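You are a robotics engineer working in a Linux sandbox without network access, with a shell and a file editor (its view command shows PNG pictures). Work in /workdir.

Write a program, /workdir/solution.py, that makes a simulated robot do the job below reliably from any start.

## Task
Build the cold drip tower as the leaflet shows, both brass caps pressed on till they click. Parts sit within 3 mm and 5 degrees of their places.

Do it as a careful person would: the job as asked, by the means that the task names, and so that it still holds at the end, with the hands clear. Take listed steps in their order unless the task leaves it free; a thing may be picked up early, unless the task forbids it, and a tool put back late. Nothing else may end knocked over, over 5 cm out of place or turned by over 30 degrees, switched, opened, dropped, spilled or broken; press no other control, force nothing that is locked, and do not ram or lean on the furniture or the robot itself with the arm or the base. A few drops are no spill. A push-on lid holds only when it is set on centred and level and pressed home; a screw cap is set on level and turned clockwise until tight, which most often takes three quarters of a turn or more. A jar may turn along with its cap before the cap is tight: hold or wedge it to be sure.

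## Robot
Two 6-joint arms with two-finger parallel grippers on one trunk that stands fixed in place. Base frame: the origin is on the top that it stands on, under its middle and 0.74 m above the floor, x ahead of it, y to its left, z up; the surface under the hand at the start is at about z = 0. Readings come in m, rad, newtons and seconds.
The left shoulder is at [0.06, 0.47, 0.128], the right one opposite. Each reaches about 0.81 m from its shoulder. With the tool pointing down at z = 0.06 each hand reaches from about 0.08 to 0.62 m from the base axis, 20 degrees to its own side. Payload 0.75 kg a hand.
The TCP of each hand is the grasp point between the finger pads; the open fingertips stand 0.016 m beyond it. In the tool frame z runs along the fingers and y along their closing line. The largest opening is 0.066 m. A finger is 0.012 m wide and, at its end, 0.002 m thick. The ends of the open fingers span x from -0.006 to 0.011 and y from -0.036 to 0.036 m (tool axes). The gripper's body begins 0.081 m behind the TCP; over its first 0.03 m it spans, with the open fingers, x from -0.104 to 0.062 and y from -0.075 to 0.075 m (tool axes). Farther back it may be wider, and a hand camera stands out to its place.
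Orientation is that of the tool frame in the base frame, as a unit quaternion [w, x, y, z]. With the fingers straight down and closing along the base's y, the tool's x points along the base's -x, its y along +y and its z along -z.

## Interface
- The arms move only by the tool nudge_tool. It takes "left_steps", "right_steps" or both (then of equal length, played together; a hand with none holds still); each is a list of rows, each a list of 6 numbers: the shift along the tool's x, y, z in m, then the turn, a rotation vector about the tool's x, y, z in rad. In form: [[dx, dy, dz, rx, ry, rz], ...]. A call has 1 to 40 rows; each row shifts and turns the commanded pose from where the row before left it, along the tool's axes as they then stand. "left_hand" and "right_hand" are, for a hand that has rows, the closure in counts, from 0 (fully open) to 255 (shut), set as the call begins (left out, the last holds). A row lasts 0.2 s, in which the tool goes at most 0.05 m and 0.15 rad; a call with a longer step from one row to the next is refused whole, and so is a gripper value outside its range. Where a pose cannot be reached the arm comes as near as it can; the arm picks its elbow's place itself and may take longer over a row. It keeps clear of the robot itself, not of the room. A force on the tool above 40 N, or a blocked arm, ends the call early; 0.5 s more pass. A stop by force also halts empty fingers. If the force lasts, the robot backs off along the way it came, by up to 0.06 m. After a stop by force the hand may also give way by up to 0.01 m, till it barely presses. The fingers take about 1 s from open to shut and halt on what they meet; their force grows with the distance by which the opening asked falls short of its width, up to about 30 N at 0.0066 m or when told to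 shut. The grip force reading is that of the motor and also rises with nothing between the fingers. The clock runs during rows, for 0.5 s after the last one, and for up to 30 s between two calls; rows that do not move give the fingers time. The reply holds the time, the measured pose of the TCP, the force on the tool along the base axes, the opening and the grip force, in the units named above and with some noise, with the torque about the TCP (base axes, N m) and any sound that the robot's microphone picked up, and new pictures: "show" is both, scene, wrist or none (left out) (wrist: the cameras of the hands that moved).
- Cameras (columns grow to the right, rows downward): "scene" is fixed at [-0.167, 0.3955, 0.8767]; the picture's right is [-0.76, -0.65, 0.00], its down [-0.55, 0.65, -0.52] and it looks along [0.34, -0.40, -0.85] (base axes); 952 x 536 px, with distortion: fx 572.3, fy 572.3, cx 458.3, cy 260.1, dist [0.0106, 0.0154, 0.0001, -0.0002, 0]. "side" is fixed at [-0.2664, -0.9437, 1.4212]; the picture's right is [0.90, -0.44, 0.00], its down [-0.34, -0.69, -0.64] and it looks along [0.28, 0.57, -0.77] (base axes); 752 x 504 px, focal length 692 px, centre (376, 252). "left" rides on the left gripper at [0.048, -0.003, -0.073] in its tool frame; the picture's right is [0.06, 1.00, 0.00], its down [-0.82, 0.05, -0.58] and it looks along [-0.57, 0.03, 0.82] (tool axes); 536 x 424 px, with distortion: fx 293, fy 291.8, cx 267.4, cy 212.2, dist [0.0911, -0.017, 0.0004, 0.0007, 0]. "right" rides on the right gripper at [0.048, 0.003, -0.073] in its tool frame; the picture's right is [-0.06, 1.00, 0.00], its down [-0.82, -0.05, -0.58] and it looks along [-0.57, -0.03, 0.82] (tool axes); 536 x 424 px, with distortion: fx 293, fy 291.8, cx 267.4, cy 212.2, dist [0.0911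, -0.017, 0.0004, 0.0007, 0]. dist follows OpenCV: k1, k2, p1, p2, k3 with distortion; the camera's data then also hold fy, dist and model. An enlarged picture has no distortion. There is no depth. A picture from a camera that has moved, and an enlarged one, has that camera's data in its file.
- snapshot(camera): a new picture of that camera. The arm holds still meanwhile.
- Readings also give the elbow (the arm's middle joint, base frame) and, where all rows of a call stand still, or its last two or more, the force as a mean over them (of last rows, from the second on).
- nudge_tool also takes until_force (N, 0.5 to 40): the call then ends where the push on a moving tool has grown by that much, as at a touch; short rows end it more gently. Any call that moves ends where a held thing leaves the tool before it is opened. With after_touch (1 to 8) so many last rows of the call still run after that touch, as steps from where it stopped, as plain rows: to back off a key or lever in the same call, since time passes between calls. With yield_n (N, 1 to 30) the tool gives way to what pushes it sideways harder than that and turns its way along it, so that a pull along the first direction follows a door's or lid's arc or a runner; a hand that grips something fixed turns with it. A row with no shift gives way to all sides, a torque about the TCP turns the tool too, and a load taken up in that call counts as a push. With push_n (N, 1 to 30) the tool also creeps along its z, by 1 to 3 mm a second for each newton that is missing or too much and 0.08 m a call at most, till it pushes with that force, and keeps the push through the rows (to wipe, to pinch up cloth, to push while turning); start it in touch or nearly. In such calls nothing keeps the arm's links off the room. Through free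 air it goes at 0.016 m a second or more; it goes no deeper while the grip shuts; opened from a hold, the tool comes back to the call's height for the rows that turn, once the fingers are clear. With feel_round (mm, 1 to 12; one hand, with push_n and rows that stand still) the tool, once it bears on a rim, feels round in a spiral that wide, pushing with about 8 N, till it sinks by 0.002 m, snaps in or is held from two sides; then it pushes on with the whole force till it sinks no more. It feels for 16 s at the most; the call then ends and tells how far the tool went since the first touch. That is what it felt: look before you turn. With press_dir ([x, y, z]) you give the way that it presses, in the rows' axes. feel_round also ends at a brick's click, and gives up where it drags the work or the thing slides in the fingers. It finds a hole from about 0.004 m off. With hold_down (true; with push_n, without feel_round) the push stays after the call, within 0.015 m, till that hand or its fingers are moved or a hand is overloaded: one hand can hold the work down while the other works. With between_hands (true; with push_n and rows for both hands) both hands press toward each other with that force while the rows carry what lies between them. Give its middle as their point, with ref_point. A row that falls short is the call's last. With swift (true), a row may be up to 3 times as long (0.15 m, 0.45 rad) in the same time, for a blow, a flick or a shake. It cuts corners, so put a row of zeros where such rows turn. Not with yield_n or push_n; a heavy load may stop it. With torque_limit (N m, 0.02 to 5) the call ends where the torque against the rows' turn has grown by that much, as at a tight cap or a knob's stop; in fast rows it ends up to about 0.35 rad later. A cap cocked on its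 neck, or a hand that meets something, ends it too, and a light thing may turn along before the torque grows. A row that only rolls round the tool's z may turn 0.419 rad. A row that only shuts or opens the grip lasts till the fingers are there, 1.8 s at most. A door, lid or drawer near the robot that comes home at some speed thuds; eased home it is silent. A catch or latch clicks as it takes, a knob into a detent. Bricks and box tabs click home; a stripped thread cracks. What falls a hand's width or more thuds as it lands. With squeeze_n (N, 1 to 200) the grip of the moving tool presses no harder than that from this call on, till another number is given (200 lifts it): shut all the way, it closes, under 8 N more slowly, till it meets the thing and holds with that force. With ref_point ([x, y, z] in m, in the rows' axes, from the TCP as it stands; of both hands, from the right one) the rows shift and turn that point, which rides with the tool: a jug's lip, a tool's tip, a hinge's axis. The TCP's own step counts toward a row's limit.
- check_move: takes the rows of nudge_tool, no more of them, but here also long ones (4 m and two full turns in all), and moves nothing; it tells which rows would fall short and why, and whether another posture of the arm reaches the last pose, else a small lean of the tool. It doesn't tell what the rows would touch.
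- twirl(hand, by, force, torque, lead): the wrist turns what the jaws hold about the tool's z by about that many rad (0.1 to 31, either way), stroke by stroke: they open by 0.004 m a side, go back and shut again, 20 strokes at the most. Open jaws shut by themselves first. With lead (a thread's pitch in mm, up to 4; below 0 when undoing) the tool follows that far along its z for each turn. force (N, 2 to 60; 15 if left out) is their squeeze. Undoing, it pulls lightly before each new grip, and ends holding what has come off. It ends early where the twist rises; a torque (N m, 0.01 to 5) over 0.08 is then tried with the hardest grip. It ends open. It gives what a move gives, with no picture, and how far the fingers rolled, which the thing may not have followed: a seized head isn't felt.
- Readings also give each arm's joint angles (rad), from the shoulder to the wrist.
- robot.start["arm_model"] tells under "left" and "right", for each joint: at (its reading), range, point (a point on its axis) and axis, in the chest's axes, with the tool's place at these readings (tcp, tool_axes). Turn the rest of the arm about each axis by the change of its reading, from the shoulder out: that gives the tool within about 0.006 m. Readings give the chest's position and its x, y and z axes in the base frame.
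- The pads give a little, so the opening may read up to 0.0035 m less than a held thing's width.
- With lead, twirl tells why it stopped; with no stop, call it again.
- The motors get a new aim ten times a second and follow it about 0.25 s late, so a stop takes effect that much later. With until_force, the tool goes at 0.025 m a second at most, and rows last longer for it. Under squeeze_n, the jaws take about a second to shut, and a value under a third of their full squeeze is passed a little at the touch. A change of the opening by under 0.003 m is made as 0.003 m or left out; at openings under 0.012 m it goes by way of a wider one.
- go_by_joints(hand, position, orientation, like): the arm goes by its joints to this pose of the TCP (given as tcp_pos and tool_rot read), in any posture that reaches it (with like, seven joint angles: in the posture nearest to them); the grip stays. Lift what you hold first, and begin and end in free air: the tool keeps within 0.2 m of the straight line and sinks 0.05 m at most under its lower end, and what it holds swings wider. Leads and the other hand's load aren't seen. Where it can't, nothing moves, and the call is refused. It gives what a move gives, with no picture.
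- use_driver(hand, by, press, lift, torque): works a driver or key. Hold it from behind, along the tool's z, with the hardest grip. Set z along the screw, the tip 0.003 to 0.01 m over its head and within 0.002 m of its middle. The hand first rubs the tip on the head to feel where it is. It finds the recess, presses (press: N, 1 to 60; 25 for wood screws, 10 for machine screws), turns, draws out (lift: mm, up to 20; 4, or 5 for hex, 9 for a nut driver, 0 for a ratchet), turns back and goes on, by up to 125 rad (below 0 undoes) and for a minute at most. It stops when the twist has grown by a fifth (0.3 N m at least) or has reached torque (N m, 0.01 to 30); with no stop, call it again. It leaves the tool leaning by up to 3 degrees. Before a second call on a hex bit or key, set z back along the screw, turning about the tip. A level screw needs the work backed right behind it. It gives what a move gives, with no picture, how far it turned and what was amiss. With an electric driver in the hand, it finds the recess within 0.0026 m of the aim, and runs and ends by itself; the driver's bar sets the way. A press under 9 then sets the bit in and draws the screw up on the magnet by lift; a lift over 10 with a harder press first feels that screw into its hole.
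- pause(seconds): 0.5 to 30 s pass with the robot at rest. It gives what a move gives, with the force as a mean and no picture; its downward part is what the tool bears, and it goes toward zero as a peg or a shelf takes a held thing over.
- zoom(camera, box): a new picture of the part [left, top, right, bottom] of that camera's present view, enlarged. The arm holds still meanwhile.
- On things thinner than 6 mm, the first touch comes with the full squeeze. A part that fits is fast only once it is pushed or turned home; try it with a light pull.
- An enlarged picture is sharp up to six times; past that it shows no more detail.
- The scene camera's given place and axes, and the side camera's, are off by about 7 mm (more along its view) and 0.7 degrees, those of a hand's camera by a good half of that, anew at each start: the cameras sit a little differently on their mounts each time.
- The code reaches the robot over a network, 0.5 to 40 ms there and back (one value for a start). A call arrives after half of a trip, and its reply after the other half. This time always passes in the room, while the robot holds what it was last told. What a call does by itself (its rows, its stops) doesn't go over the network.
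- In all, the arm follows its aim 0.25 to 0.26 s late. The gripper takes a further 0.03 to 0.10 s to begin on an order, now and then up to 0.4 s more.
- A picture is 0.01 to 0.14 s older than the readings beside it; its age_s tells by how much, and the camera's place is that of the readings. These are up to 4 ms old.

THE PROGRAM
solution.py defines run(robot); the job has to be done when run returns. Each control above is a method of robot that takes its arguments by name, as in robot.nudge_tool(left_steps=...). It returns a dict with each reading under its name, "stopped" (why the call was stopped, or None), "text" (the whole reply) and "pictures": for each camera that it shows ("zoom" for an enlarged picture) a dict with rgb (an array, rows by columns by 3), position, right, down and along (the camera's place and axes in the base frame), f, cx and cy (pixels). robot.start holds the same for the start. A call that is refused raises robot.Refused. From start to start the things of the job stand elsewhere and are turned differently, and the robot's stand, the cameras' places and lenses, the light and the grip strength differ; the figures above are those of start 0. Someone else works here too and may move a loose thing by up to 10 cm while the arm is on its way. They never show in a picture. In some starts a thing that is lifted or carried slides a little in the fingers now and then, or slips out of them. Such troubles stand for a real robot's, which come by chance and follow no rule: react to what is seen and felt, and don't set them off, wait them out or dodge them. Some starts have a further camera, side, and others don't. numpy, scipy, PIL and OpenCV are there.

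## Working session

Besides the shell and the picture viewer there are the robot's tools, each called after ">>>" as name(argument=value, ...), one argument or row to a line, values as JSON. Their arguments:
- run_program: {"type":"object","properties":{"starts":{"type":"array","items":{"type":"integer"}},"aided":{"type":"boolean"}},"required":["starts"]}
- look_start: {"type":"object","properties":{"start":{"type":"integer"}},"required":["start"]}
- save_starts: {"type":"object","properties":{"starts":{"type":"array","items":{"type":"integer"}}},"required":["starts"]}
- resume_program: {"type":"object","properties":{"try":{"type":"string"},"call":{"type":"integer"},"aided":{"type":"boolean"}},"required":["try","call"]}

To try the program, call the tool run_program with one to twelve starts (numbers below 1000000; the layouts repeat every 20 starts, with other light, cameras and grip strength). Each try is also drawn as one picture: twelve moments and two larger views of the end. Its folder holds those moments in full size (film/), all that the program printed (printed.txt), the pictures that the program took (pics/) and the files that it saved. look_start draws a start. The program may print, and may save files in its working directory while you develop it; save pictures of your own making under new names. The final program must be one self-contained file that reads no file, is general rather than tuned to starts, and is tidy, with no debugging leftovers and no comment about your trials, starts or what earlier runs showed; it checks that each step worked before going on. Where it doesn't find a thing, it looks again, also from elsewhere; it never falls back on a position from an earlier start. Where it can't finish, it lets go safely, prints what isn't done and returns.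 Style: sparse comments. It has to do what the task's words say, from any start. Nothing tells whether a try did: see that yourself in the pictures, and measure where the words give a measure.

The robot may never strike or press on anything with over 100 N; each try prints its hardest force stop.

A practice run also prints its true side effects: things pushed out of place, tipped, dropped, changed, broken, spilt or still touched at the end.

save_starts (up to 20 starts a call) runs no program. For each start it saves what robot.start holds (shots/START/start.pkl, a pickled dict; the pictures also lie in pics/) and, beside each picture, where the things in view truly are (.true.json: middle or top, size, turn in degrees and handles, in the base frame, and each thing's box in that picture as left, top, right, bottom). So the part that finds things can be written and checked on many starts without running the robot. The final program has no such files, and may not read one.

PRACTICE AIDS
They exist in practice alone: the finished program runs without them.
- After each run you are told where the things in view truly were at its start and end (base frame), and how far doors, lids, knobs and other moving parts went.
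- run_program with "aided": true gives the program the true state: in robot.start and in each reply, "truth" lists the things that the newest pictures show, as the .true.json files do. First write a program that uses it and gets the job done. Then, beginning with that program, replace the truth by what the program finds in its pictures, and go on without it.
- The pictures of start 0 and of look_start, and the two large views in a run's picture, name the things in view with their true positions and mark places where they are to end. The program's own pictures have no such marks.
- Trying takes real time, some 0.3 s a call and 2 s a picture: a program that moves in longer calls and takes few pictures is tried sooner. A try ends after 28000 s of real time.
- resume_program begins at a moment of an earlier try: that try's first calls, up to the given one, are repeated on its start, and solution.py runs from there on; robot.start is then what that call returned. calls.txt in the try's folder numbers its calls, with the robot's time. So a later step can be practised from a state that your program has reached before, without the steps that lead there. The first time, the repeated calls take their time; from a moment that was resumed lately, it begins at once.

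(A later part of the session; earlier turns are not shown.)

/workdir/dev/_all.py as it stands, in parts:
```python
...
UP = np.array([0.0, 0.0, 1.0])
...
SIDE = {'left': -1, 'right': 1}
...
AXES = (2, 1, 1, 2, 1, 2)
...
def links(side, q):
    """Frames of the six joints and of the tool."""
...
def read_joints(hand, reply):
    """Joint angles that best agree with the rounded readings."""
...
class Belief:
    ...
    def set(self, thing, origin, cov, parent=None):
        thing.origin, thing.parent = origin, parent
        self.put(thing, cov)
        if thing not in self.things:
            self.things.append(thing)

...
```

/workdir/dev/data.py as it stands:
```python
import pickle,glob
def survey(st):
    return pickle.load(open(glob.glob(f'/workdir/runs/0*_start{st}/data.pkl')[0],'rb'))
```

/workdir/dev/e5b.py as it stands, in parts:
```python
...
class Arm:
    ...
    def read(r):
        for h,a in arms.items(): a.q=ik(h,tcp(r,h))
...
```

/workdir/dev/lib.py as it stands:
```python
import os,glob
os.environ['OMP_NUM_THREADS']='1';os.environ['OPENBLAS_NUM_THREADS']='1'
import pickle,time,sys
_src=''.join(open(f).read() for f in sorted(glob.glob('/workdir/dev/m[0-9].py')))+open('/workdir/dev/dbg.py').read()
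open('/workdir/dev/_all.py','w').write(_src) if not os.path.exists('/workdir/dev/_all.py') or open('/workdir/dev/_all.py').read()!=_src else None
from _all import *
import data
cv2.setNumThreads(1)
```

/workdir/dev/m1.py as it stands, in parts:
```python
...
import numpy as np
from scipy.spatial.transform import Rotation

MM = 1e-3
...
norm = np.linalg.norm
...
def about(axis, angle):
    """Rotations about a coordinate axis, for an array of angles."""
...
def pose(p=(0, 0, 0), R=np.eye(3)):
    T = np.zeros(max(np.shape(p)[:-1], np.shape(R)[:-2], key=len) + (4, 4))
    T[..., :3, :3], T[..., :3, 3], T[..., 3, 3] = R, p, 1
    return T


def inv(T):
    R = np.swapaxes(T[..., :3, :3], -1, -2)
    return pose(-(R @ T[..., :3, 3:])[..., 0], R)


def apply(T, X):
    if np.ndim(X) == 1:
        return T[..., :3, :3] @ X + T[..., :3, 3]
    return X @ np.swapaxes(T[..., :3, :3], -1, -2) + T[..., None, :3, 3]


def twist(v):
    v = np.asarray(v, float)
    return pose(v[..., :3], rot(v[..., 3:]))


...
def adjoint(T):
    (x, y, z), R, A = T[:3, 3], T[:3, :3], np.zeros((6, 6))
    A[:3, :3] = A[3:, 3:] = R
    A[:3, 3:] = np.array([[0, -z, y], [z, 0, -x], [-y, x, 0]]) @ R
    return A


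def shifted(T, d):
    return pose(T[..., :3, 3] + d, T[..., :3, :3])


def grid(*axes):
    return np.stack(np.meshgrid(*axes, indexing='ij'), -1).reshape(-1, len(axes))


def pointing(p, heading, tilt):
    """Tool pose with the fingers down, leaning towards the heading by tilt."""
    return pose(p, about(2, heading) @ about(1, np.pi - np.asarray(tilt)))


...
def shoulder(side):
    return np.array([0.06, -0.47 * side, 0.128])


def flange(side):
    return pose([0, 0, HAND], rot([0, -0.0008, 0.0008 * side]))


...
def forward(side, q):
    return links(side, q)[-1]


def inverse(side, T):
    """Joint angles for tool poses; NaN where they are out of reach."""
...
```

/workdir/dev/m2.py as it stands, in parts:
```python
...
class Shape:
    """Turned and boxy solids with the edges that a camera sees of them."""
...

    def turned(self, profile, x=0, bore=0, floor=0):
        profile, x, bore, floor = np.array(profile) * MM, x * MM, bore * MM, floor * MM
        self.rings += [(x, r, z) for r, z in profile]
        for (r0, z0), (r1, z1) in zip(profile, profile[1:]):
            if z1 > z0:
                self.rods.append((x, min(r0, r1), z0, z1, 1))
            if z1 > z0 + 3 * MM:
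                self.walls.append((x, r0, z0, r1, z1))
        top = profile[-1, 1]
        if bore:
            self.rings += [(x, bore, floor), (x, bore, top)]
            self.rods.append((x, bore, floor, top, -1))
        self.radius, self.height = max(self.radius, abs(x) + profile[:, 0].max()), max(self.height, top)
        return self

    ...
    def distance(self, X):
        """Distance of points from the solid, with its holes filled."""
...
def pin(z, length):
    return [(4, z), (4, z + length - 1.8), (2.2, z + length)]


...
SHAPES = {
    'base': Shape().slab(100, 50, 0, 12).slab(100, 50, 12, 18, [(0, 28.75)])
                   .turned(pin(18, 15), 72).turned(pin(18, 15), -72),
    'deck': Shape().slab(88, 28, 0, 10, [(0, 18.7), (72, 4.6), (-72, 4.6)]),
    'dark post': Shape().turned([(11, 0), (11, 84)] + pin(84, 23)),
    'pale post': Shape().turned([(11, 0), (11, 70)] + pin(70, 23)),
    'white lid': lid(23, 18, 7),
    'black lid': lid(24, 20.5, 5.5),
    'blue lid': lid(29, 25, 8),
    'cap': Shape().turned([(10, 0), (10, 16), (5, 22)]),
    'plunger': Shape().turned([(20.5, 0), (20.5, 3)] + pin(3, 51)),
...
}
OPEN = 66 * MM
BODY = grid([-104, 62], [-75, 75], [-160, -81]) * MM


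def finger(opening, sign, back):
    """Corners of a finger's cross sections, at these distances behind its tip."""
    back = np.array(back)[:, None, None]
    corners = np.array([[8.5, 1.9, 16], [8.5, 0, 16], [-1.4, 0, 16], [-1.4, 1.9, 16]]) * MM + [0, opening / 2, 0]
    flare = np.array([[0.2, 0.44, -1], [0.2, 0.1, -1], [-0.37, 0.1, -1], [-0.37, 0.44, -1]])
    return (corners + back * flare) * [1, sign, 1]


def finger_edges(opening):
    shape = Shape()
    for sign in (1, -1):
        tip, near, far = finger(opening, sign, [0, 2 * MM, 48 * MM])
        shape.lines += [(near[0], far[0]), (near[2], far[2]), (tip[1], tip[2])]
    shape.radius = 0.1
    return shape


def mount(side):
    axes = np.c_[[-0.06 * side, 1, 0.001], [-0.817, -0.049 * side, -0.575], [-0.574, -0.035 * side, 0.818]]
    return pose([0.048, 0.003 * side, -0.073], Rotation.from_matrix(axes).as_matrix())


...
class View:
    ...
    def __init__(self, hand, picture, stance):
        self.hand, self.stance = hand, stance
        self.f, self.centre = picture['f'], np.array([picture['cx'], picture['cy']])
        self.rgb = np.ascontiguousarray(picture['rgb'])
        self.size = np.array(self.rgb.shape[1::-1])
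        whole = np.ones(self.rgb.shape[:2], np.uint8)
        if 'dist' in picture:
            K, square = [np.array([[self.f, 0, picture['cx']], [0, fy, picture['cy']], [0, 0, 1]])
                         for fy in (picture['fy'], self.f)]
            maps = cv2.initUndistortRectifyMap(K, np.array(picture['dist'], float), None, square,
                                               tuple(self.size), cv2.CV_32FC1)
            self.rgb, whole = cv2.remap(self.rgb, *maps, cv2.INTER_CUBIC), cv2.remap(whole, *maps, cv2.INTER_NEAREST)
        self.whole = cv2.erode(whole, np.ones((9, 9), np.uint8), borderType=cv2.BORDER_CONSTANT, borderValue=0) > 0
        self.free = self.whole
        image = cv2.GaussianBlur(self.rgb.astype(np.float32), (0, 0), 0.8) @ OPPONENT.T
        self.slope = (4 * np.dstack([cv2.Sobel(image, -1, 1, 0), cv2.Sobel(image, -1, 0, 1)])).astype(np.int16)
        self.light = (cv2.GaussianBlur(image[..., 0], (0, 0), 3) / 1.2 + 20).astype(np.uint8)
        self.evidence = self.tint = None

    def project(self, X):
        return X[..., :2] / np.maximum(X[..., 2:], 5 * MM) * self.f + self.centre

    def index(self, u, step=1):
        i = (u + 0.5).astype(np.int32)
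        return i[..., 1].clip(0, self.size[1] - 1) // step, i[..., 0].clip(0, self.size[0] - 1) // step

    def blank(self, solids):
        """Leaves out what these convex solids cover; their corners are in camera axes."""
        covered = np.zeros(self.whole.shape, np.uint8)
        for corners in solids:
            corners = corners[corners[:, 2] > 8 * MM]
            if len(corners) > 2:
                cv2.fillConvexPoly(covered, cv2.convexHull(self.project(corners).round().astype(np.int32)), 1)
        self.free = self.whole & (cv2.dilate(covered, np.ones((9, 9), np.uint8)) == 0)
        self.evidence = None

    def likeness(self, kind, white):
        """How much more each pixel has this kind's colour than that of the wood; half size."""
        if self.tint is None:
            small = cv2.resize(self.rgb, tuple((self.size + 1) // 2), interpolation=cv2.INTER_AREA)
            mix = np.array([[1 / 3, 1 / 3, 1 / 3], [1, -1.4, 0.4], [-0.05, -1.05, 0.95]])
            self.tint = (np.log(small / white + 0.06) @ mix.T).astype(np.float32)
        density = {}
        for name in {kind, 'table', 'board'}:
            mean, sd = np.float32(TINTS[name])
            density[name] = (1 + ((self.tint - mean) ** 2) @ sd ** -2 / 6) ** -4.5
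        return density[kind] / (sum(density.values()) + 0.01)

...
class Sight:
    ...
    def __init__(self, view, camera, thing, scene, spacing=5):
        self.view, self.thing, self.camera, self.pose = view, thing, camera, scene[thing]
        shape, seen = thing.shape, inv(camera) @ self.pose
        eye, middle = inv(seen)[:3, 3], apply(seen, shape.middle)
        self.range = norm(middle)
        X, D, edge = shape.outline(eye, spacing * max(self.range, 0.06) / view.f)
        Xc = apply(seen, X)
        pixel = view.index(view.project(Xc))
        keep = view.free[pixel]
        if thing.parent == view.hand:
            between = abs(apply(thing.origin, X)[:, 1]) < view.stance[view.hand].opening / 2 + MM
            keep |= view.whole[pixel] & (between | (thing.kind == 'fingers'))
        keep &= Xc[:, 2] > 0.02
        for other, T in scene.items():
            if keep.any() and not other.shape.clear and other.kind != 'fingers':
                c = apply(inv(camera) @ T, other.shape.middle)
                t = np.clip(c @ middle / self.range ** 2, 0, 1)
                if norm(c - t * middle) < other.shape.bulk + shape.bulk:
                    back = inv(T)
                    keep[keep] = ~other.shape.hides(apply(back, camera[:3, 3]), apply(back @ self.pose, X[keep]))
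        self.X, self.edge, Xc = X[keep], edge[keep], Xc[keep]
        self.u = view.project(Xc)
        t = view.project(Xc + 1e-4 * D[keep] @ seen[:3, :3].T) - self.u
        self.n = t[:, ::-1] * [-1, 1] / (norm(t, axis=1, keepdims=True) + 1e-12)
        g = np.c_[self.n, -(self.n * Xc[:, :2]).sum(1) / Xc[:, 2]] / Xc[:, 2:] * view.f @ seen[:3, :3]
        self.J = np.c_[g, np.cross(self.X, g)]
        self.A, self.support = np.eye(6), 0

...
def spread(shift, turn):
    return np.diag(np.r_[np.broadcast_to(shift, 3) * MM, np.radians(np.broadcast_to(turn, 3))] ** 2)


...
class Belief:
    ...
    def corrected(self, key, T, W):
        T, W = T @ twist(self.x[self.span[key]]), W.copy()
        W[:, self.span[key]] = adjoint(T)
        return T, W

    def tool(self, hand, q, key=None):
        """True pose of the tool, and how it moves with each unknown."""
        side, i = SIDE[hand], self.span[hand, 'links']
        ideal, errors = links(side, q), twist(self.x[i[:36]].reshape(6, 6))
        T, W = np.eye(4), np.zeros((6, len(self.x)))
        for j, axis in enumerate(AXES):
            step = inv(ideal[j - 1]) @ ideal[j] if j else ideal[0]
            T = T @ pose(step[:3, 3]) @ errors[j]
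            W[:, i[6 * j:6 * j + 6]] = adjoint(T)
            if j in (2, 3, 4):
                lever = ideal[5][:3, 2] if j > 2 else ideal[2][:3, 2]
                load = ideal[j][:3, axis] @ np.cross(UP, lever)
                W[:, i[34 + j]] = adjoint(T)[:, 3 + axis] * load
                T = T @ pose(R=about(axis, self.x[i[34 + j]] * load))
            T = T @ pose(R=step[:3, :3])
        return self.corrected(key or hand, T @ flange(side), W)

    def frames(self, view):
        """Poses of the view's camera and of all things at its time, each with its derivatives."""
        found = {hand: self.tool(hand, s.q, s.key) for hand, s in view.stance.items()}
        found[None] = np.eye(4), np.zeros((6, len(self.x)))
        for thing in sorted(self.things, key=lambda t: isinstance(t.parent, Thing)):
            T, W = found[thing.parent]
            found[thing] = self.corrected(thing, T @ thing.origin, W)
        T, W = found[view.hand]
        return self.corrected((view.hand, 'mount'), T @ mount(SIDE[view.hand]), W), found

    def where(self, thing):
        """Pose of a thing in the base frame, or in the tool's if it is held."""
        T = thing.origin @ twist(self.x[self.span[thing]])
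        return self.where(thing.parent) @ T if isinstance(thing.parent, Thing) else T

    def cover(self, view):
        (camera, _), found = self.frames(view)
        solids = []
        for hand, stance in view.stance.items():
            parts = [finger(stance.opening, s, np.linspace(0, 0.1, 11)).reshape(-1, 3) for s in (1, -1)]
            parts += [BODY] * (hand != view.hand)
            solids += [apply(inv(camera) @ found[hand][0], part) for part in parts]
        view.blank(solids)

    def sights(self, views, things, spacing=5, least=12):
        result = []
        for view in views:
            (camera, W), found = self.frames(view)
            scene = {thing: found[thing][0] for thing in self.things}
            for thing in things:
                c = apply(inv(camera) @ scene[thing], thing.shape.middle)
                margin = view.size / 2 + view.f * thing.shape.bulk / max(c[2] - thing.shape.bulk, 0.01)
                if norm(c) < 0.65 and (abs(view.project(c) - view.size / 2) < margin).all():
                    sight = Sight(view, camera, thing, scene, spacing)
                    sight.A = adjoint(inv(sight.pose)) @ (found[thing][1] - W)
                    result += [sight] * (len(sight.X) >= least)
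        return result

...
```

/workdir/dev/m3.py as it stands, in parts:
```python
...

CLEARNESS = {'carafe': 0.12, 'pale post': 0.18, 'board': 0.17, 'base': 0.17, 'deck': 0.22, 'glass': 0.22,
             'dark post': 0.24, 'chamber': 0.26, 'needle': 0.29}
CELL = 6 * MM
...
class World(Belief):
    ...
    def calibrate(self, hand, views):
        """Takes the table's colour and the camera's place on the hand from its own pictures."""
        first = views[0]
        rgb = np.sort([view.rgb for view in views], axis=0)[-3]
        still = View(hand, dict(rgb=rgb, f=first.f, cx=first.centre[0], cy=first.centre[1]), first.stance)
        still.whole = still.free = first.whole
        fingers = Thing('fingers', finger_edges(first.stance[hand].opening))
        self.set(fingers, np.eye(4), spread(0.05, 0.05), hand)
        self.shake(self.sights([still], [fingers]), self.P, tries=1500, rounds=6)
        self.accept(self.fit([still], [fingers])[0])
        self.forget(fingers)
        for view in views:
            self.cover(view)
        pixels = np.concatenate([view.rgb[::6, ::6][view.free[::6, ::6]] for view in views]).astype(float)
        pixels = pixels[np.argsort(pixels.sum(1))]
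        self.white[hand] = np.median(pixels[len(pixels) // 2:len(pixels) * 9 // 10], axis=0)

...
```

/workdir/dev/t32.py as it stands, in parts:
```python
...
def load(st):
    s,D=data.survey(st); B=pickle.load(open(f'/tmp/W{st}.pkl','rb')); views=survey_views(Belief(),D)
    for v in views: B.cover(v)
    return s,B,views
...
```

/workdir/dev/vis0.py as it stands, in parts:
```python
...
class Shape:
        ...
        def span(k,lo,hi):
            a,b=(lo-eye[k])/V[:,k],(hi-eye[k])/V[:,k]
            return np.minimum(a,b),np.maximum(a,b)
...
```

View /workdir/v/a.png

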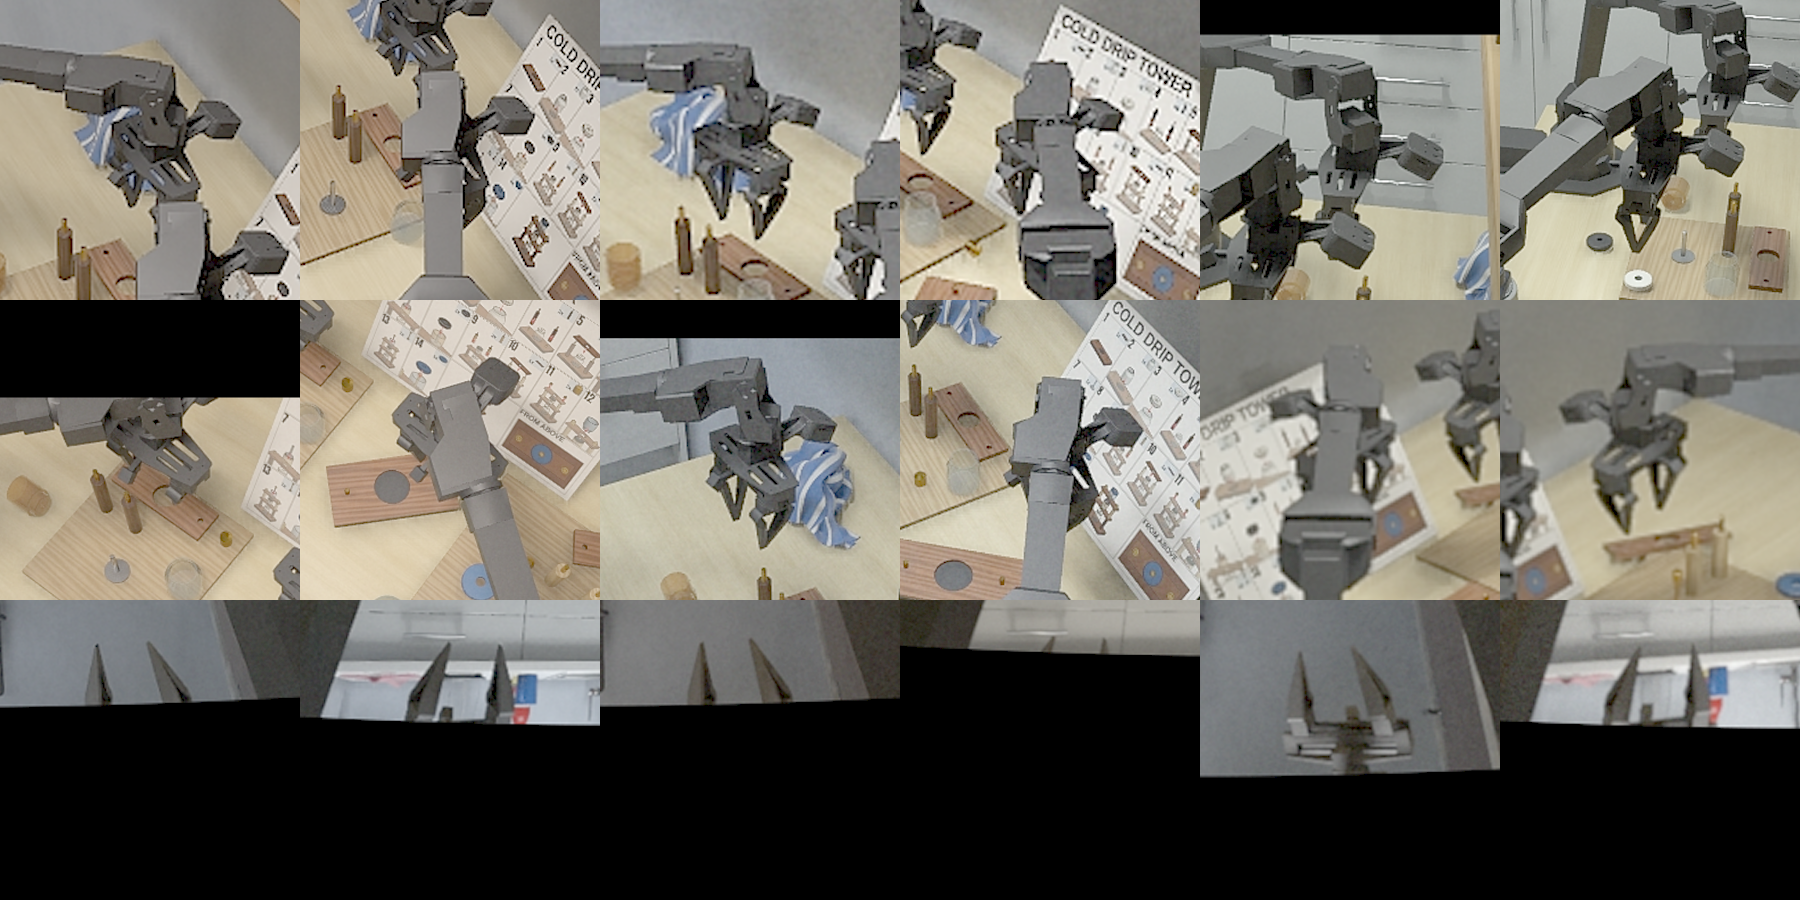

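```bash
cd /workdir/dev; cat > t35.py <<'E'
from lib import *
import glob
rows=[]
for n,f in enumerate(sorted(glob.glob('/workdir/runs/009_*/log.pkl'))):
    for h,goal,aim,q0,q,d,learn,r in pickle.load(open(f,'rb')):
        if 'reach' in r['text']: break
        q=read_joints(h,r); F=links(SIDE[h],q)
        lev=np.array([[F[j][:3,AXES[j]]@np.cross(F[k][:3,3]-F[j][:3,3],-UP)*(SIDE[h] if AXES[j]==2 else 1) for k in (2,4,6)] for j in range(6)])
        rows.append((n*2+(h=='left'),aim-q,d,q-q0,lev,q))
arm,lag,d,mv,lev,Q=[np.array(x) for x in zip(*rows)]
for j in range(6):
    for name,sel in (('big',abs(mv[:,j])>0.05),('small',(abs(mv[:,j])>0.003)&(abs(mv[:,j])<0.03))):
        sel=sel&(np.sign(mv[:,j])==d[:,j]); L=lev[sel,j]
        tau=L[:,1]*0.6+L[:,2]*0.4 if j<3 else L[:,2]
        X=np.c_[np.ones(sel.sum()),tau,d[sel,j],d[sel,j]*abs(tau)]; y=lag[sel,j]*1e3
        c=np.linalg.solve(X.T@X+1e-3*np.eye(4),X.T@y); e=y-X@c
        per=np.concatenate([e[(arm[sel]==a)&(d[sel,j]==s)]-e[(arm[sel]==a)&(d[sel,j]==s)].mean() for a in set(arm[sel]) for s in (1,-1) if ((arm[sel]==a)&(d[sel,j]==s)).sum()>1])
        print(j,name,sel.sum(),'tau',np.percentile(tau,[5,95]),c,'res',e.std().round(1),'within',per.std().round(1))
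E
python t35.py
```

```text
0 big 250 tau [0. 0.] [0.74 0.   2.74 0.  ] res 2.7 within 2.5
0 small 101 tau [0. 0.] [-0.06  0.    1.83  0.  ] res 2.0 within 1.4
1 big 237 tau [0.17 0.46] [  2.48 -56.07   4.96  31.17] res 3.1 within 2.7
1 small 249 tau [0.34 0.55] [ -1.99 -42.29   5.    27.92] res 2.4 within 1.9
2 big 248 tau [0.29 0.34] [  4.75 -35.22  12.29 -12.53] res 4.1 within 3.8
2 small 297 tau [0.3  0.34] [ 19.47 -84.76  -1.19  24.64] res 4.1 within 3.3
3 big 244 tau [-0.08  0.03] [ 0.17 22.82  1.51 70.69] res 2.6 within 2.4
3 small 252 tau [-0.    0.02] [ -0.22 103.34   0.98  56.55] res 4.2 within 3.6
4 big 264 tau [-0.02  0.11] [  0.27 -36.31   4.07 -13.7 ] res 3.9 within 3.6
4 small 322 tau [-0.02  0.11] [ -1.03 -11.46   2.85  -1.99] res 4.2 within 3.7
5 big 293 tau [-0.  0.] [ 1.37 -0.    3.65  0.  ] res 3.8 within 3.5
5 small 179 tau [-0.  0.] [ 0.31 -0.    2.78 -0.  ] res 5.6 within 4.5
```

```bash
cd /workdir/dev; python - <<'E'
s=open('m2.py').read()
# batched true kinematics
a=s.index('    def tool(self, hand'); b=s.index('    def frames(self')
s=s[:a]+'''    def chain(self, hand, q):
        """True frames of the joints and the tool at these readings, and the loads that bend the links."""
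        side, x = SIDE[hand], self.x[self.span[hand, 'links']]
        ideal, errors = links(side, q), twist(x[:36].reshape(6, 6))
        T, frames, loads = np.eye(4), [], []
        for j, axis in enumerate(AXES):
            step = inv(ideal[j - 1]) @ ideal[j] if j else ideal[0]
            frames.append(T @ pose(step[..., :3, 3]) @ errors[j])
            T = frames[j] @ pose(R=step[..., :3, :3])
            if j in (2, 3, 4):
                lever, hinge = ideal[5 if j > 2 else 2][..., :3, 2], ideal[j][..., :3, axis]
                loads.append(lever[..., 0] * hinge[..., 1] - lever[..., 1] * hinge[..., 0])
                T = T @ pose(R=about(axis, x[34 + j] * loads[-1]))
        return frames + [T @ flange(side)], loads

    def tool(self, hand, q):
        return self.chain(hand, q)[0][-1] @ twist(self.x[self.span[hand]])

    def solve(self, hand, T):
        """The readings at which the tool truly has these poses."""
        side, x = SIDE[hand], self.x[self.span[hand, 'links']]
        offsets = x[:36].reshape(6, 6)[range(6), np.add(AXES, 3)] * np.where(np.equal(AXES, 2), side, 1)
        q = inverse(side, T) - offsets
        for _ in range(3):
            q = inverse(side, forward(side, q + offsets) @ inv(self.tool(hand, q)) @ T) - offsets
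        return q

    def posed(self, hand, stance):
        """True pose of the tool, and how it moves with each unknown."""
        (frames, loads), i = self.chain(hand, stance.q), self.span[hand, 'links']
        W = np.zeros((6, len(self.x)))
        W[:, i[:36]] = np.hstack([adjoint(T) for T in frames[:6]])
        W[:, i[36:]] = W[:, i[[6 * j + 3 + AXES[j] for j in (2, 3, 4)]]] * loads
        return self.corrected(stance.key, frames[-1], W)

'''+s[b:]
s=s.replace("self.tool(hand, s.q, s.key) for hand","self.posed(hand, s) for hand")
# hand model
a=s.index('OPEN = 66'); b=s.index('def finger_edges')
s=s[:a]+'''OPEN = 66 * MM
BODY = np.array([(x, y, -98, 23) for x in (-12, 12) for y in (-56, -28, 0, 28, 56)]
                + [(-82, 0, -104, 29), (-50, 0, -112, 23), (42, 0, -92, 24), (0, 0, -135, 40), (0, 0, -170, 40)]) * MM


def finger(opening, sign, back):
    """Corners of a finger's cross sections, at these distances behind its tip."""
    back = np.array(back)[:, None, None]
    corners = np.array([[8.5, 1.9, 16], [8.5, 0, 16], [-1.4, 0, 16], [-1.4, 1.9, 16]]) * MM + [0, opening / 2, 0]
    flare = np.array([[0.2, 0.44, 0], [0.2, 0.1, 0], [-0.37, 0.1, 0], [-0.37, 0.44, 0]])
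    return (corners + np.minimum(back, 0.065) * flare - back * UP) * [1, sign, 1]


def arm_balls(frames):
    """Middles and radii of balls that cover an arm and the body of its hand."""
    shoulder_at, elbow, wrist = [frames[j][..., None, :3, 3] for j in (1, 2, 4)]
    t = np.linspace(0, 1, 7)[:, None]
    middles = [apply(frames[-1], BODY[:, :3]), wrist + t * (elbow - wrist), elbow + t[1:5] * (shoulder_at - elbow)]
    return np.concatenate(middles, -2), np.r_[BODY[:, 3], np.full(11, 0.042)]


'''+s[b:]
a=s.index('    def blank(self'); b=s.index('    def likeness')
s=s[:a]+'''    def blank(self, solids):
        """Notes how near the robot is in each pixel, given points of its convex pieces in camera axes."""
        depth = np.full(self.whole.shape, 255, np.uint8)
        for corners in sorted((c[c[:, 2] > 8 * MM] for c in solids), key=lambda c: -c[:, 2].sum() / (len(c) + 1e-9)):
            if len(corners) > 2:
                hull = cv2.convexHull(self.project(corners).round().astype(np.int32))
                cv2.fillConvexPoly(depth, hull, min(int(corners[:, 2].mean() / (4 * MM)), 254))
        self.depth = cv2.erode(depth, np.ones((9, 9), np.uint8)) * self.whole
        self.free = self.depth == 255

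'''+s[b:]
s=s.replace("        self.free = self.whole\n","        self.free, self.depth = self.whole, self.whole * np.uint8(255)\n")
s=s.replace("        keep = view.free[pixel]\n","        keep = view.depth[pixel] * (4 * MM) > Xc[:, 2] + 12 * MM\n")
s=s.replace("keep |= view.whole[pixel] & (between | (thing.kind == 'fingers'))","keep |= view.whole[pixel] & between")
a=s.index('    def cover(self'); b=s.index('    def sights(self')
s=s[:a]+'''    def cover(self, view):
        camera, solids = self.frames(view)[0][0], []
        ball = apply(pose(R=about(2, np.arange(8) * np.pi / 4)), np.array([1.0, 0, 0]))
        for hand, stance in view.stance.items():
            frames = [inv(camera) @ T for T in self.chain(hand, stance.q)[0]]
            for sign in (1, -1):
                cuts = apply(frames[-1], finger(stance.opening, sign, np.linspace(0, 0.1, 11)))
                solids += list(np.concatenate([cuts[:-1], cuts[1:]], 1))
            if hand != view.hand:
                solids += [middle + 1.15 * radius * ball for middle, radius in zip(*arm_balls(frames))]
        view.blank(solids)

'''+s[b:]
s=s.replace("'dark post': Shape().turned([(11, 0), (11, 84)] + pin(84, 23)),","'dark post': Shape().turned([(11, 0), (11, 84)] + pin(84, 23), socket=4.6),")
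s=s.replace("'pale post': Shape().turned([(11, 0), (11, 70)] + pin(70, 23)),","'pale post': Shape().turned([(11, 0), (11, 70)] + pin(70, 23), socket=4.6),")
s=s.replace("(10, 16), (5, 22)]),","(10, 16), (5, 22)], socket=4.6),")
s=s.replace("def turned(self, profile, x=0, bore=0, floor=0):","def turned(self, profile, x=0, bore=0, floor=0, socket=0):")
s=s.replace("        top = profile[-1, 1]\n","        top = profile[-1, 1]\n        self.rings += [(x, socket * MM, 0)] * bool(socket)\n")
open('m2.py','w').write(s)
s=open('m3.py').read()
s=s.replace("        still.whole = still.free = first.whole\n","        still.whole, still.depth = first.whole, first.depth\n")
open('m3.py','w').write(s)
E
cat > m4.py <<'E'


# Planning

# Width, heights of the fingertips on the part, and how far behind the tips it is held, in mm
GRIPS = {
    'carafe': (56, (20, 28), 9), 'chamber': (48, (24, 34), 9), 'glass': (58, (30, 40), 9),
    'white lid': (46, (5,), 4), 'black lid': (48, (6.3,), 4), 'blue lid': (58, (6.3,), 4),
    'dark post': (22, (52, 66), 8), 'pale post': (22, (40, 52), 8), 'deck': (56, (2,), 4),
    'plunger': (8, (43.5,), 5), 'needle': (13, (68,), 5), 'cap': (20, (4,), 6),
}
TILTS = np.array([-0.25, 0, 0.25, 0.5, 0.7, 0.9, 1.05, 1.2])
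LOWEST = np.array([-1.1, -1.75, 0.3, -2.9, 0.25, -2.9])
HIGHEST = np.array([1.31, 1.17, 2.9, 2.9, 1.9, 2.9])
BACK, RISE = 70 * MM, 40 * MM
FIXTURES = [(Shape().turned([(110, 0), (110, 25), (78, 25), (78, 190)]), pose(shoulder(side) * [1, 1, 0]))
            for side in (-1, 1)]
FIXTURES += [(Shape().turned([(65, 0), (65, 90)]), pose()),
             (Shape().turned([(42, 0), (42, 700)]), pose(R=about(1, -0.2)))]


def grips(kind):
    """Poses of the tool on a part, each with a cost."""
    _, heights, depth = GRIPS[kind]
    tilt, height, shift = grid(TILTS, heights, (0, -14, 14, -26, 26) if kind == 'deck' else (0,)).T
    pad = np.c_[3.5 + 3 * np.sin(tilt), 0 * tilt, np.full(len(tilt), 16 - depth)] * MM
    G = pointing(np.outer(shift * MM, [1, 0, 0]), 0, tilt) @ pose(-pad)
    tips = apply(G, finger(0, 1, [0])[0])[..., 2].min(1)
    return shifted(G, np.outer(height * MM - tips, UP)), 0.8 * (tilt - 0.5) ** 2 + abs(shift) / 25


def spins(thing, T):
    """The poses in which the thing looks just as it does in T."""
    if thing.shape.slabs:
        return T @ pose(R=about(2, np.array([0, np.pi])))
    return T @ pose(R=about(2, np.arctan2(T[2, 1], T[2, 0]) + np.arange(24) * np.pi / 12))


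def gaping(kind):
    return min(GRIPS[kind][0] * MM + 16 * MM, OPEN)


def backed(T, distances):
    return T[..., None, :, :] @ pose(-np.outer(distances, UP))


def raised(T, heights):
    return pose(np.outer(heights, UP)) @ T[..., None, :, :]


def strain(q):
    """Cost of postures near the limits or with a twisted forearm; infinite beyond them."""
    edge = np.minimum(q - LOWEST, HIGHEST - q)
    cost = (np.maximum(0, 1 - edge / [0.1, 0.1, 0.45, 0.3, 0.4, 0.3]) ** 2).sum(-1)
    return np.where((edge >= 0).all(-1), 1.5 * cost + 0.12 * q[..., 3] ** 2 + 0.04 * q[..., 5] ** 2, np.inf)


class Planner(World):
    def balls(self, hand, q, opening, load=None):
        """Balls that cover the arm, the fingers and a load, given as a thing and its pose in the hand."""
        frames, back = self.chain(hand, q)[0], np.array([0, 5, 11, 19, 29, 41, 54, 68, 82]) * MM
        cuts = np.concatenate([finger(opening, sign, back) for sign in (1, -1)])
        local = np.concatenate([cuts, (cuts[:, :1] + cuts[:, 3:]) / 2], 1).reshape(-1, 3)
        radii = np.repeat(np.tile(0.1 * back, 2), 5)
        if load:
            skin = load[0].shape.skin
            skin = apply(load[1], skin[np.linspace(0, len(skin) - 1, min(len(skin), 90)).astype(int)])
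            local, radii = np.r_[local, skin], np.r_[radii, np.full(len(skin), 2 * MM)]
        middles, sizes = arm_balls(frames)
        return np.concatenate([apply(frames[-1], local), middles], -2), np.r_[radii, sizes + 4 * MM]

    def room(self, middles, radii, skip=None, others=None):
        """Free space round each ball, up to 40 mm; others are the balls of the other arm."""
        points, radii = middles.reshape(-1, 3), np.broadcast_to(radii, middles.shape[:-1]).ravel()
        d = np.minimum(np.minimum(points[:, 2], 0.66 - points[:, 0]) - radii, 0.04)
        solids = [(t.shape, self.where(t)) for t in self.things if t.parent not in SIDE and t is not skip]
        for shape, T in solids + FIXTURES:
            middle = apply(T, shape.middle)
            near = np.flatnonzero((points[:, 2] - radii < apply(T, shape.skin)[:, 2].max() + 0.04)
                                  & (abs(points[:, 1] - middle[1]) < shape.bulk + 0.09))
            d[near] = np.minimum(d[near], shape.distance(apply(inv(T), points[near])) - radii[near])
        if others is not None:
            for middle, radius in zip(*others):
                d = np.minimum(d, norm(points - middle, axis=1) - radii - radius - 15 * MM)
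        return d.reshape(middles.shape[:-1])

    def toll(self, hand, T, opening, load=None, skip=None, others=None):
        """Cost of each series of tool poses; infinite where the arm cannot follow it freely."""
        q = self.solve(hand, T)
        cost = strain(q).max(-1)
        cost[~(abs(np.diff(q, axis=-2)).max((-1, -2), initial=0) < 0.7)] = np.inf
        good = np.isfinite(cost)
        if good.any():
            d = self.room(*self.balls(hand, q[good], opening, load), skip, others).min(-2)
            tight = np.maximum(0, 1 - d / (14 * MM)) ** 2
            cost[good] += np.where(d.min(-1) > -0.6 * MM, 0.08 * tight.sum(-1) + 2 * tight[:, -26:].max(-1), np.inf)
        return cost

    def pick_toll(self, hand, thing, T):
        toll = self.toll(hand, backed(T, [0, BACK / 4, BACK / 2, BACK]), gaping(thing.kind))
        good = np.isfinite(toll)
        toll[good] += self.toll(hand, raised(T[good], [RISE / 2, RISE, 1.5 * RISE]), GRIPS[thing.kind][0] * MM, skip=thing)
        return toll / 2 + 3 * T[..., 2, 1] ** 2

    def place_toll(self, hand, thing, T, entry):
        width = GRIPS[thing.kind][0] * MM
        toll = self.toll(hand, raised(T, np.linspace(0, entry + RISE, 4)), width, skip=thing)
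        good = np.isfinite(toll)
        toll[good] += self.toll(hand, backed(T[good], [0, BACK / 3, BACK]), min(width + 12 * MM, OPEN), skip=thing)
        return toll / 2

    def grasp(self, hand, thing, seats, entry):
        """The cheapest way to take the thing so that it can be set down in one of these seats."""
        G, cost = grips(thing.kind)
        picks = spins(thing, self.where(thing))[:, None] @ G
        pick = self.pick_toll(hand, thing, picks)
        good = np.isfinite(pick).any(0)
        places = np.concatenate([spins(thing, seat) for seat in seats])[:, None] @ G[good]
        cost[~good] = np.inf
        cost[good] += pick[:, good].min(0) + self.place_toll(hand, thing, places, entry).min(0, initial=np.inf)
        best = cost.argmin()
        return cost[best], inv(self.where(thing)) @ picks[pick[:, best].argmin(), best]

    def lookout(self, hand, target, worker):
        """Joint angles from which this hand's camera watches the target; worker holds the other arm's balls."""
        heading, tilt, reach = grid(np.arange(24) * np.pi / 12, (0.1, 0.35, 0.6, 0.85), (0.17, 0.22, 0.28)).T
        camera = mount(SIDE[hand])
        T = pointing(target, heading, tilt) @ pose(-apply(camera, np.outer(reach, [0, -0.25, 0.97])))
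        eye = (T @ camera)[:, :3, 3]
        ray = (eye - target) / reach[:, None]
        cost = self.toll(hand, T[:, None], OPEN, others=worker[:2])
        line = target + ray[:, None] * np.linspace(0.045, 0.16, 9)[:, None]
        blocked = np.maximum(0, 1 - self.room(line, 0, others=(worker[0], worker[1] - 15 * MM)).min(1) / 0.022)
        across = ray[:, :2] @ worker[2][:2] / norm(ray[:, :2], axis=1) / norm(worker[2][:2])
        cost += 3 * blocked + 2.5 * (across + 0.35) ** 2 + 10 * reach + 4 * (ray[:, 2] - 0.55) ** 2
        return self.solve(hand, T[cost.argmin()]) if np.isfinite(cost.min()) else None

    def route(self, hand, start, goal, opening, load, others):
        """A free way through joint space, as a list of postures, or None."""
        def clear(q):
            return self.room(*self.balls(hand, q, opening, load), others=others)

        ends = np.array([start, goal])
        lifts = self.solve(hand, raised(self.tool(hand, ends), [0.04, 0.09, 0.16])).reshape(-1, 6)
        mixed = start + (goal - start) * self.rng.uniform(size=(40, 1)) + self.rng.normal(0, 0.25, (40, 6))
        mixed[:, 1] -= self.rng.uniform(0, 0.7, 40)
        nodes = np.r_[lifts, [rest_posture(hand)], mixed]
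        nodes = nodes[np.isfinite(strain(nodes))]
        nodes = np.r_[ends, nodes[clear(nodes).min(-1) > 0.022]]
        spots, given = self.balls(hand, nodes, opening)[0][:, ::12], clear(ends)
        lengths = norm(spots[:, None] - spots, axis=-1).max(-1) + 0.08 * norm(nodes[:, None] - nodes, axis=-1) + 0.03
        passed = set()
        for _ in range(150):
            before, way = dijkstra(lengths, indices=1, return_predecessors=True)[1], [0]
            if before[0] < 0:
                return None
            while way[-1] != 1:
                way.append(before[way[-1]])
            for a, b in zip(way, way[1:]):
                if (a, b) not in passed:
                    t = np.linspace(0, 1, int(lengths[a, b] / 0.015) + 2)[:, None]
                    need = np.full((len(t), given.shape[1]), 0.02)
                    for end, along in ((a, t), (b, 1 - t)):
                        need = np.minimum(need, given[end] - 3 * MM + 0.15 * along * lengths[a, b]) if end < 2 else need
                    if (clear(nodes[a] + t * (nodes[b] - nodes[a])) < need).any():
                        lengths[a, b] = lengths[b, a] = 0
                        break
                    passed.add((a, b))
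            else:
                return nodes[way]
        return None


def rest_posture(hand):
    side = SIDE[hand]
    return inverse(side, pointing([0.26, -0.33 * side, 0.26], 0.6 * side, 0.1))
E
sed -i 's/^from scipy.spatial.transform import Rotation/from scipy.sparse.csgraph import dijkstra\nfrom scipy.spatial.transform import Rotation/' m1.py
cat > t36.py <<'E'
from lib import *
SEQ=[('carafe',0,12,6),('white lid',0,66,6),('dark post',72,18,15),('dark post',-72,18,15),('deck',0,102,23),('chamber',0,102,10),('plunger',0,114,42),('black lid',0,150,18),
 ('pale post',72,112,13),('pale post',-72,112,13),('deck',0,182,23),('cap',72,192,13),('cap',-72,192,13),('glass',0,182,10),('needle',0,186,56),('blue lid',0,236,32)]
for st in [int(x) for x in sys.argv[1:]]:
    B=pickle.load(open(f'/tmp/W{st}.pkl','rb')); B.__class__=Planner; base=B.things[0]; t0=time.time(); out=[]; done=[]
    for t in B.things: t.shape=SHAPES[t.kind]
    Tb=B.where(base); far=np.sign(Tb[:3,0]@(Tb[:3,3]-shoulder(-1))),np.sign(Tb[:3,0]@(Tb[:3,3]-shoulder(1)))
    for kind,x,z,entry in SEQ:
        x*=far[kind=='pale post']
        seat=Tb@pose(np.array([x,0,z])*MM); opts=[]
        for th in B.things:
            if th.kind==kind and th not in done:
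                h='left' if B.where(th)[1,3]>-0.02 else 'right'
                c,G=B.grasp(h,th,[seat],entry*MM); opts.append((c,h,th,G))
        c,h,th,G=min(opts,key=lambda o:o[0]); tilt=np.arccos(-G[2,2])
        txt=f'{kind[:4]}{h[0].upper()}{c:.1f}/{tilt:.1f}'
        if np.isfinite(c):
            P=spins(th,seat)@G; T=P[B.place_toll(h,th,P,entry*MM).argmin()]; o='left' if h=='right' else 'right'
            q=B.solve(h,np.concatenate([raised(T,[0,entry*MM+RISE]),backed(T,[BACK])])); m,r=B.balls(h,q,0.06); k=r>0.004
            w=m[:,k].reshape(-1,3),np.tile(r[k],3),-T[:3,0]*0+((T@mount(SIDE[h]))[:3,3]-seat[:3,3])
            qo=B.lookout(o,seat[:3,3]+UP*entry*MM,w)
            if qo is None: txt+='!obs'; qo=rest_posture(o)
            m,r=B.balls(o,qo,OPEN); Tp=B.where(th)@G; q0=B.solve(h,shifted(Tp,UP*RISE)); 
            B.set(th,inv(G),spread(1,1),h)
            way=B.route(h,q0,q[1],GRIPS[kind][0]*MM,(th,inv(G)),(m[r>0.004],r[r>0.004]))
            txt+='!way' if way is None else f'w{len(way)}'
        out.append(txt); done.append(th); B.set(th,seat,spread(1,1))
    print(st,' '.join(out),round(time.time()-t0),flush=True)
E
python t36.py 22
```

```text
22 caraLinf/0.2 whitLinf/0.2 darkLinf/0.2 darkLinf/0.3 deckLinf/0.3 chamLinf/0.2 plunLinf/0.2 blacLinf/0.2 paleRinf/0.3 paleRinf/0.2 deckRinf/0.2 capLinf/0.3 capRinf/0.2 glasRinf/0.2 needRinf/0.3 blueRinf/0.2 2
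```

```bash
cd /workdir/dev; sed -i 's/elbow + t\[1:5\] \* (shoulder_at - elbow)\]/elbow + t[1:3] * (shoulder_at - elbow)]/; s/np.full(11, 0.042)/np.full(9, 0.042)/' m2.py; sed -i 's/tight\[:, -26:\]/tight[:, -24:]/' m4.py; (python t36.py `seq 20 29` > /tmp/o1 2>&1 & python t36.py `seq 30 39` > /tmp/o2 2>&1; wait); cat /tmp/o1 /tmp/o2
```

```text
20 caraL0.4/0.5w2 whitL0.9/0.5w2 darkL0.2/0.3w3 darkL0.5/0.7w4 deckR0.9/0.2w3 chamL0.4/0.5w2 plunL0.9/0.5w3 blacL1.0/0.5w2 paleR0.1/0.2w3 paleR0.3/0.5w4 deckLinf/0.3 capL0.9/0.5w3 capR1.0/0.5w4 glasR0.5/0.3w3 needR0.1/0.5w3 blueR1.1/0.5w3 10
21 caraL0.4/0.2w2 whitL1.0/0.5w2 darkL0.2/0.5w4 darkL0.2/0.3w2 deckL0.9/0.5w3 chamL0.2/0.2w3 plunL0.8/0.5w3 blacL0.7/0.5w3 paleR0.2/0.5w3 paleR0.2/0.5w2 deckR1.3/0.3w3 capR0.6/0.5w3 capLinf/0.2 glasR0.5/0.5w3 needR0.2/0.5w2 blueR1.1/0.5w3 9
22 caraL0.4/0.2w2 whitL0.7/0.2w2 darkL0.2/0.5w3 darkL0.2/0.5w2 deckR1.1/0.7w4 chamL0.7/0.9w2 plunL0.8/0.5w3 blacL0.8/0.5w3 paleR0.2/0.5w4 paleR0.1/0.2w3 deckLinf/0.3 capR0.8/0.2w3 capLinf/0.3 glasR0.6/0.2w3 needR0.1/0.5w3 blueR1.1/0.5w3 10
23 caraL0.3/0.3w2 whitL0.8/0.2w2 darkL0.2/0.5w3 darkL0.1/0.2w2 deckL0.6/0.3w2 chamL0.5/0.9w2 plunL0.8/0.5w3 blacL0.8/0.5w3 paleR0.2/0.5w3 paleR0.1/0.2w2 deckR1.7/0.7w3 capR0.7/0.5w3 capL0.7/0.5w3 glasR0.6/0.5w3 needR0.4/0.7w3 blueR1.0/0.5w3 13
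24 caraL0.3/0.2w2 whitL1.0/0.5w3 darkL0.1/0.3w3 darkL0.2/0.2w2 deckL0.6/0.2w3 chamL0.5/0.9w2 plunL0.9/0.3w2 blacL0.8/0.3w3 paleR0.2/0.5w4 paleR0.2/0.2w2 deckR2.2/0.7w3 capL0.8/0.5w3 capR1.5/0.5w3 glasR0.5/0.5w3 needR0.3/0.7w3 blueR1.1/0.5w3 13
25 caraL0.3/0.2w2 whitL0.7/0.2w2 darkL0.2/0.5w4 darkL0.1/0.2w2 deckL0.6/0.2w2 chamL0.7/0.9w3 plunL0.8/0.5w2 blacL0.8/0.5w3 paleR0.2/0.5w4 paleR0.2/0.3w3 deckR0.7/0.5w3 capL0.8/0.7w3 capR1.1/0.5w3 glasR0.6/0.5w3 needR0.1/0.5w3 blueR1.1/0.5w3 13
26 caraL0.4/0.5w2 whitL0.9/0.5w3 darkL0.2/0.5w2 darkL0.4/0.5w3 deckR2.3/0.2w3 chamL0.3/0.5w3 plunL1.0/0.7w3 blacL0.8/0.5w3 paleR0.1/0.3w3 paleR0.2/0.2w4 deckLinf/0.2 capR0.8/0.2w3 capLinf/0.2 glasR0.6/0.2w3 needR0.1/0.5w3 blueR1.1/0.5w3 11
27 caraL0.3/0.2w2 whitL0.8/0.2w2 darkL0.2/0.5w3 darkL0.1/0.3w2 deckL0.6/0.3w2 chamL0.2/0.3w3 plunL0.8/0.5w3 blacL0.8/0.5w2 paleR0.2/0.3w4 paleR0.1/0.3w2 deckR1.9/0.7w3 capR0.8/0.5w3 capL0.7/0.5w3 glasR0.5/0.5w3 needR0.2/0.5w3 blueR1.1/0.5w3 13
28 caraL0.3/0.3w2 whitL0.9/0.3w2 darkL0.1/0.3w3 darkL0.2/0.2w2 deckR0.7/0.2w3 chamL0.7/0.9w2 plunL0.9/0.3w2 blacL0.9/0.5w3 paleR0.3/0.5w4 paleR0.1/0.2w2 deckL0.8/0.3w3 capL0.7/0.5w3 capR0.9/0.5w3 glasR0.6/0.5w3 needR0.3/0.7w3 blueR1.0/0.5w3 11
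29 caraL0.3/0.3w2 whitL0.8/0.2w2 darkL0.2/0.5w3 darkL0.1/0.2w2 deckL0.7/0.5w4 chamL0.6/0.9w3 plunL0.9/0.5w3 blacL0.9/0.5w3 paleR0.2/0.2w3 paleR0.2/0.3w2 deckR0.7/0.2w3 capR0.8/0.2w3 capL0.8/0.5w3 glasR0.6/0.5w3 needR0.1/0.5w3 blueR1.1/0.5w3 12
30 caraL0.3/0.3w2 whitL1.0/0.5w3 darkL0.2/0.5w3 darkL0.1/0.3w2 deckL0.6/0.2w2 chamL0.2/0.3w2 plunL0.8/0.5w3 blacL0.8/0.5w2 paleR0.2/0.3w4 paleR0.1/0.3w2 deckR1.6/0.7w3 capR0.8/0.5w3 capL0.8/0.5w3 glasR0.6/0.5w4 needR0.2/0.5w3 blueR1.1/0.5w3 11
31 caraL0.3/0.3w2 whitL0.8/0.5w3 darkL0.2/0.5w3 darkL0.1/0.3w2 deckL0.6/0.5w3 chamL0.2/0.2w2 plunL0.8/0.5w3 blacL0.8/0.5w2 paleR0.2/0.5w4 paleR0.1/0.3w2 deckR0.7/0.5w3 capR0.7/0.5w3 capL2.7/1.2w3 glasR0.5/0.5w3 needR0.2/0.5w2 blueR1.1/0.5w3 11
32 caraL0.3/0.3w2 whitL0.8/0.2w2 darkL0.1/0.2w3 darkL0.1/0.3w2 deckL0.6/0.2w2 chamL0.6/0.9w3 plunL0.8/0.5w3 blacL0.8/0.5w2 paleR0.3/0.5w3 paleR0.1/0.3w3 deckR0.6/0.5w3 capR0.8/0.5w3 capL0.8/0.3w3 glasR1.6/1.0!way needR0.3/0.7w3 blueR1.1/0.7w3 12
/workdir/dev/t36.py:15: RuntimeWarning: invalid value encountered in arccos
  c,h,th,G=min(opts,key=lambda o:o[0]); tilt=np.arccos(-G[2,2])
33 caraL0.3/0.3w2 whitL0.8/0.3w3 darkL0.1/0.2w4 darkL0.2/0.5w3 deckL0.9/nanw3 chamL0.3/0.2w2 plunL0.8/0.5w3 blacL0.8/0.5w3 paleR0.2/0.5w2 paleR0.3/0.5w3 deckRinf/0.3 capR0.8/0.5w3 capLinf/0.2 glasR0.5/0.5w3 needR0.3/0.7w3 blueR1.1/0.5w2 9
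34 caraL0.3/0.2w2 whitL0.8/0.5w2 darkL0.2/0.3w3 darkL0.1/0.3w3 deckL0.5/0.2w3 chamL0.6/0.9w3 plunL0.8/0.5w3 blacL0.8/0.5w2 paleR0.2/0.5w2 paleR0.1/0.3w3 deckR0.6/0.5w3 capR0.7/0.3w3 capL0.8/0.3w3 glasR0.6/0.5w4 needR0.3/0.5w3 blueR1.1/0.5w3 11
35 caraL0.3/0.5w2 whitL0.8/0.3w2 darkL0.2/0.5w3 darkL0.2/0.3w2 deckR0.7/0.3w3 chamL0.3/0.5w3 plunL0.9/0.5w2 blacL0.8/0.5w2 paleR0.1/0.3w3 paleR0.1/0.3w4 deckLinf/0.2 capL0.8/0.7w3 capR0.8/0.5w3 glasR0.5/0.5w3 needR0.1/0.5w3 blueR1.0/0.5w3 10
36 caraL0.4/0.3w2 whitL0.8/0.5w2 darkL0.2/0.5w2 darkL0.2/0.5w3 deckR0.7/0.2w3 chamL0.3/0.5w2 plunL1.0/0.5w2 blacL0.7/0.5w2 paleR0.1/0.2w3 paleR0.1/0.3w3 deckLinf/0.2 capR0.7/0.5w3 capL0.7/0.5w3 glasR3.4/0.3!way needR0.2/0.5w3 blueR1.1/0.5w3 10
37 caraL0.3/0.3w2 whitL0.8/0.3w2 darkL0.2/0.5w3 darkL0.1/0.2w2 deckL0.6/0.2w3 chamL0.2/0.2w2 plunL0.8/0.5w3 blacL0.9/0.5w3 paleR0.2/0.5w3 paleR0.2/0.3w2 deckRinf/0.3 capL0.6/0.5w3 capR1.3/0.9w3 glasR0.6/0.5w3 needR0.3/0.7w3 blueR1.1/0.5w3 10
38 caraL0.3/0.3w2 whitL0.7/0.3w2 darkL0.1/0.2w3 darkL0.2/0.2w3 deckR0.5/0.2w3 chamL0.2/0.3w2 plunL0.8/0.5w2 blacL0.9/0.5w2 paleR0.2/0.5w3 paleR0.2/0.2w4 deckLinf/0.3 capL0.6/0.5w3 capR0.7/0.5w3 glasL1.6/1.1!way needR0.3/0.7w3 blueR1.0/0.5w3 11
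39 caraL0.3/0.3w2 whitL0.9/0.5w2 darkL0.2/0.5w3 darkL0.1/0.2w2 deckL0.6/0.2w2 chamL0.2/0.3w2 plunL0.8/0.5w3 blacL0.9/0.5w2 paleR0.2/0.5w3 paleR0.1/0.3w2 deckR0.7/0.5w3 capR0.7/0.5w3 capL0.8/0.5w3 glasR0.5/0.5w3 needR0.4/0.7w3 blueR1.0/0.5w3 11
```

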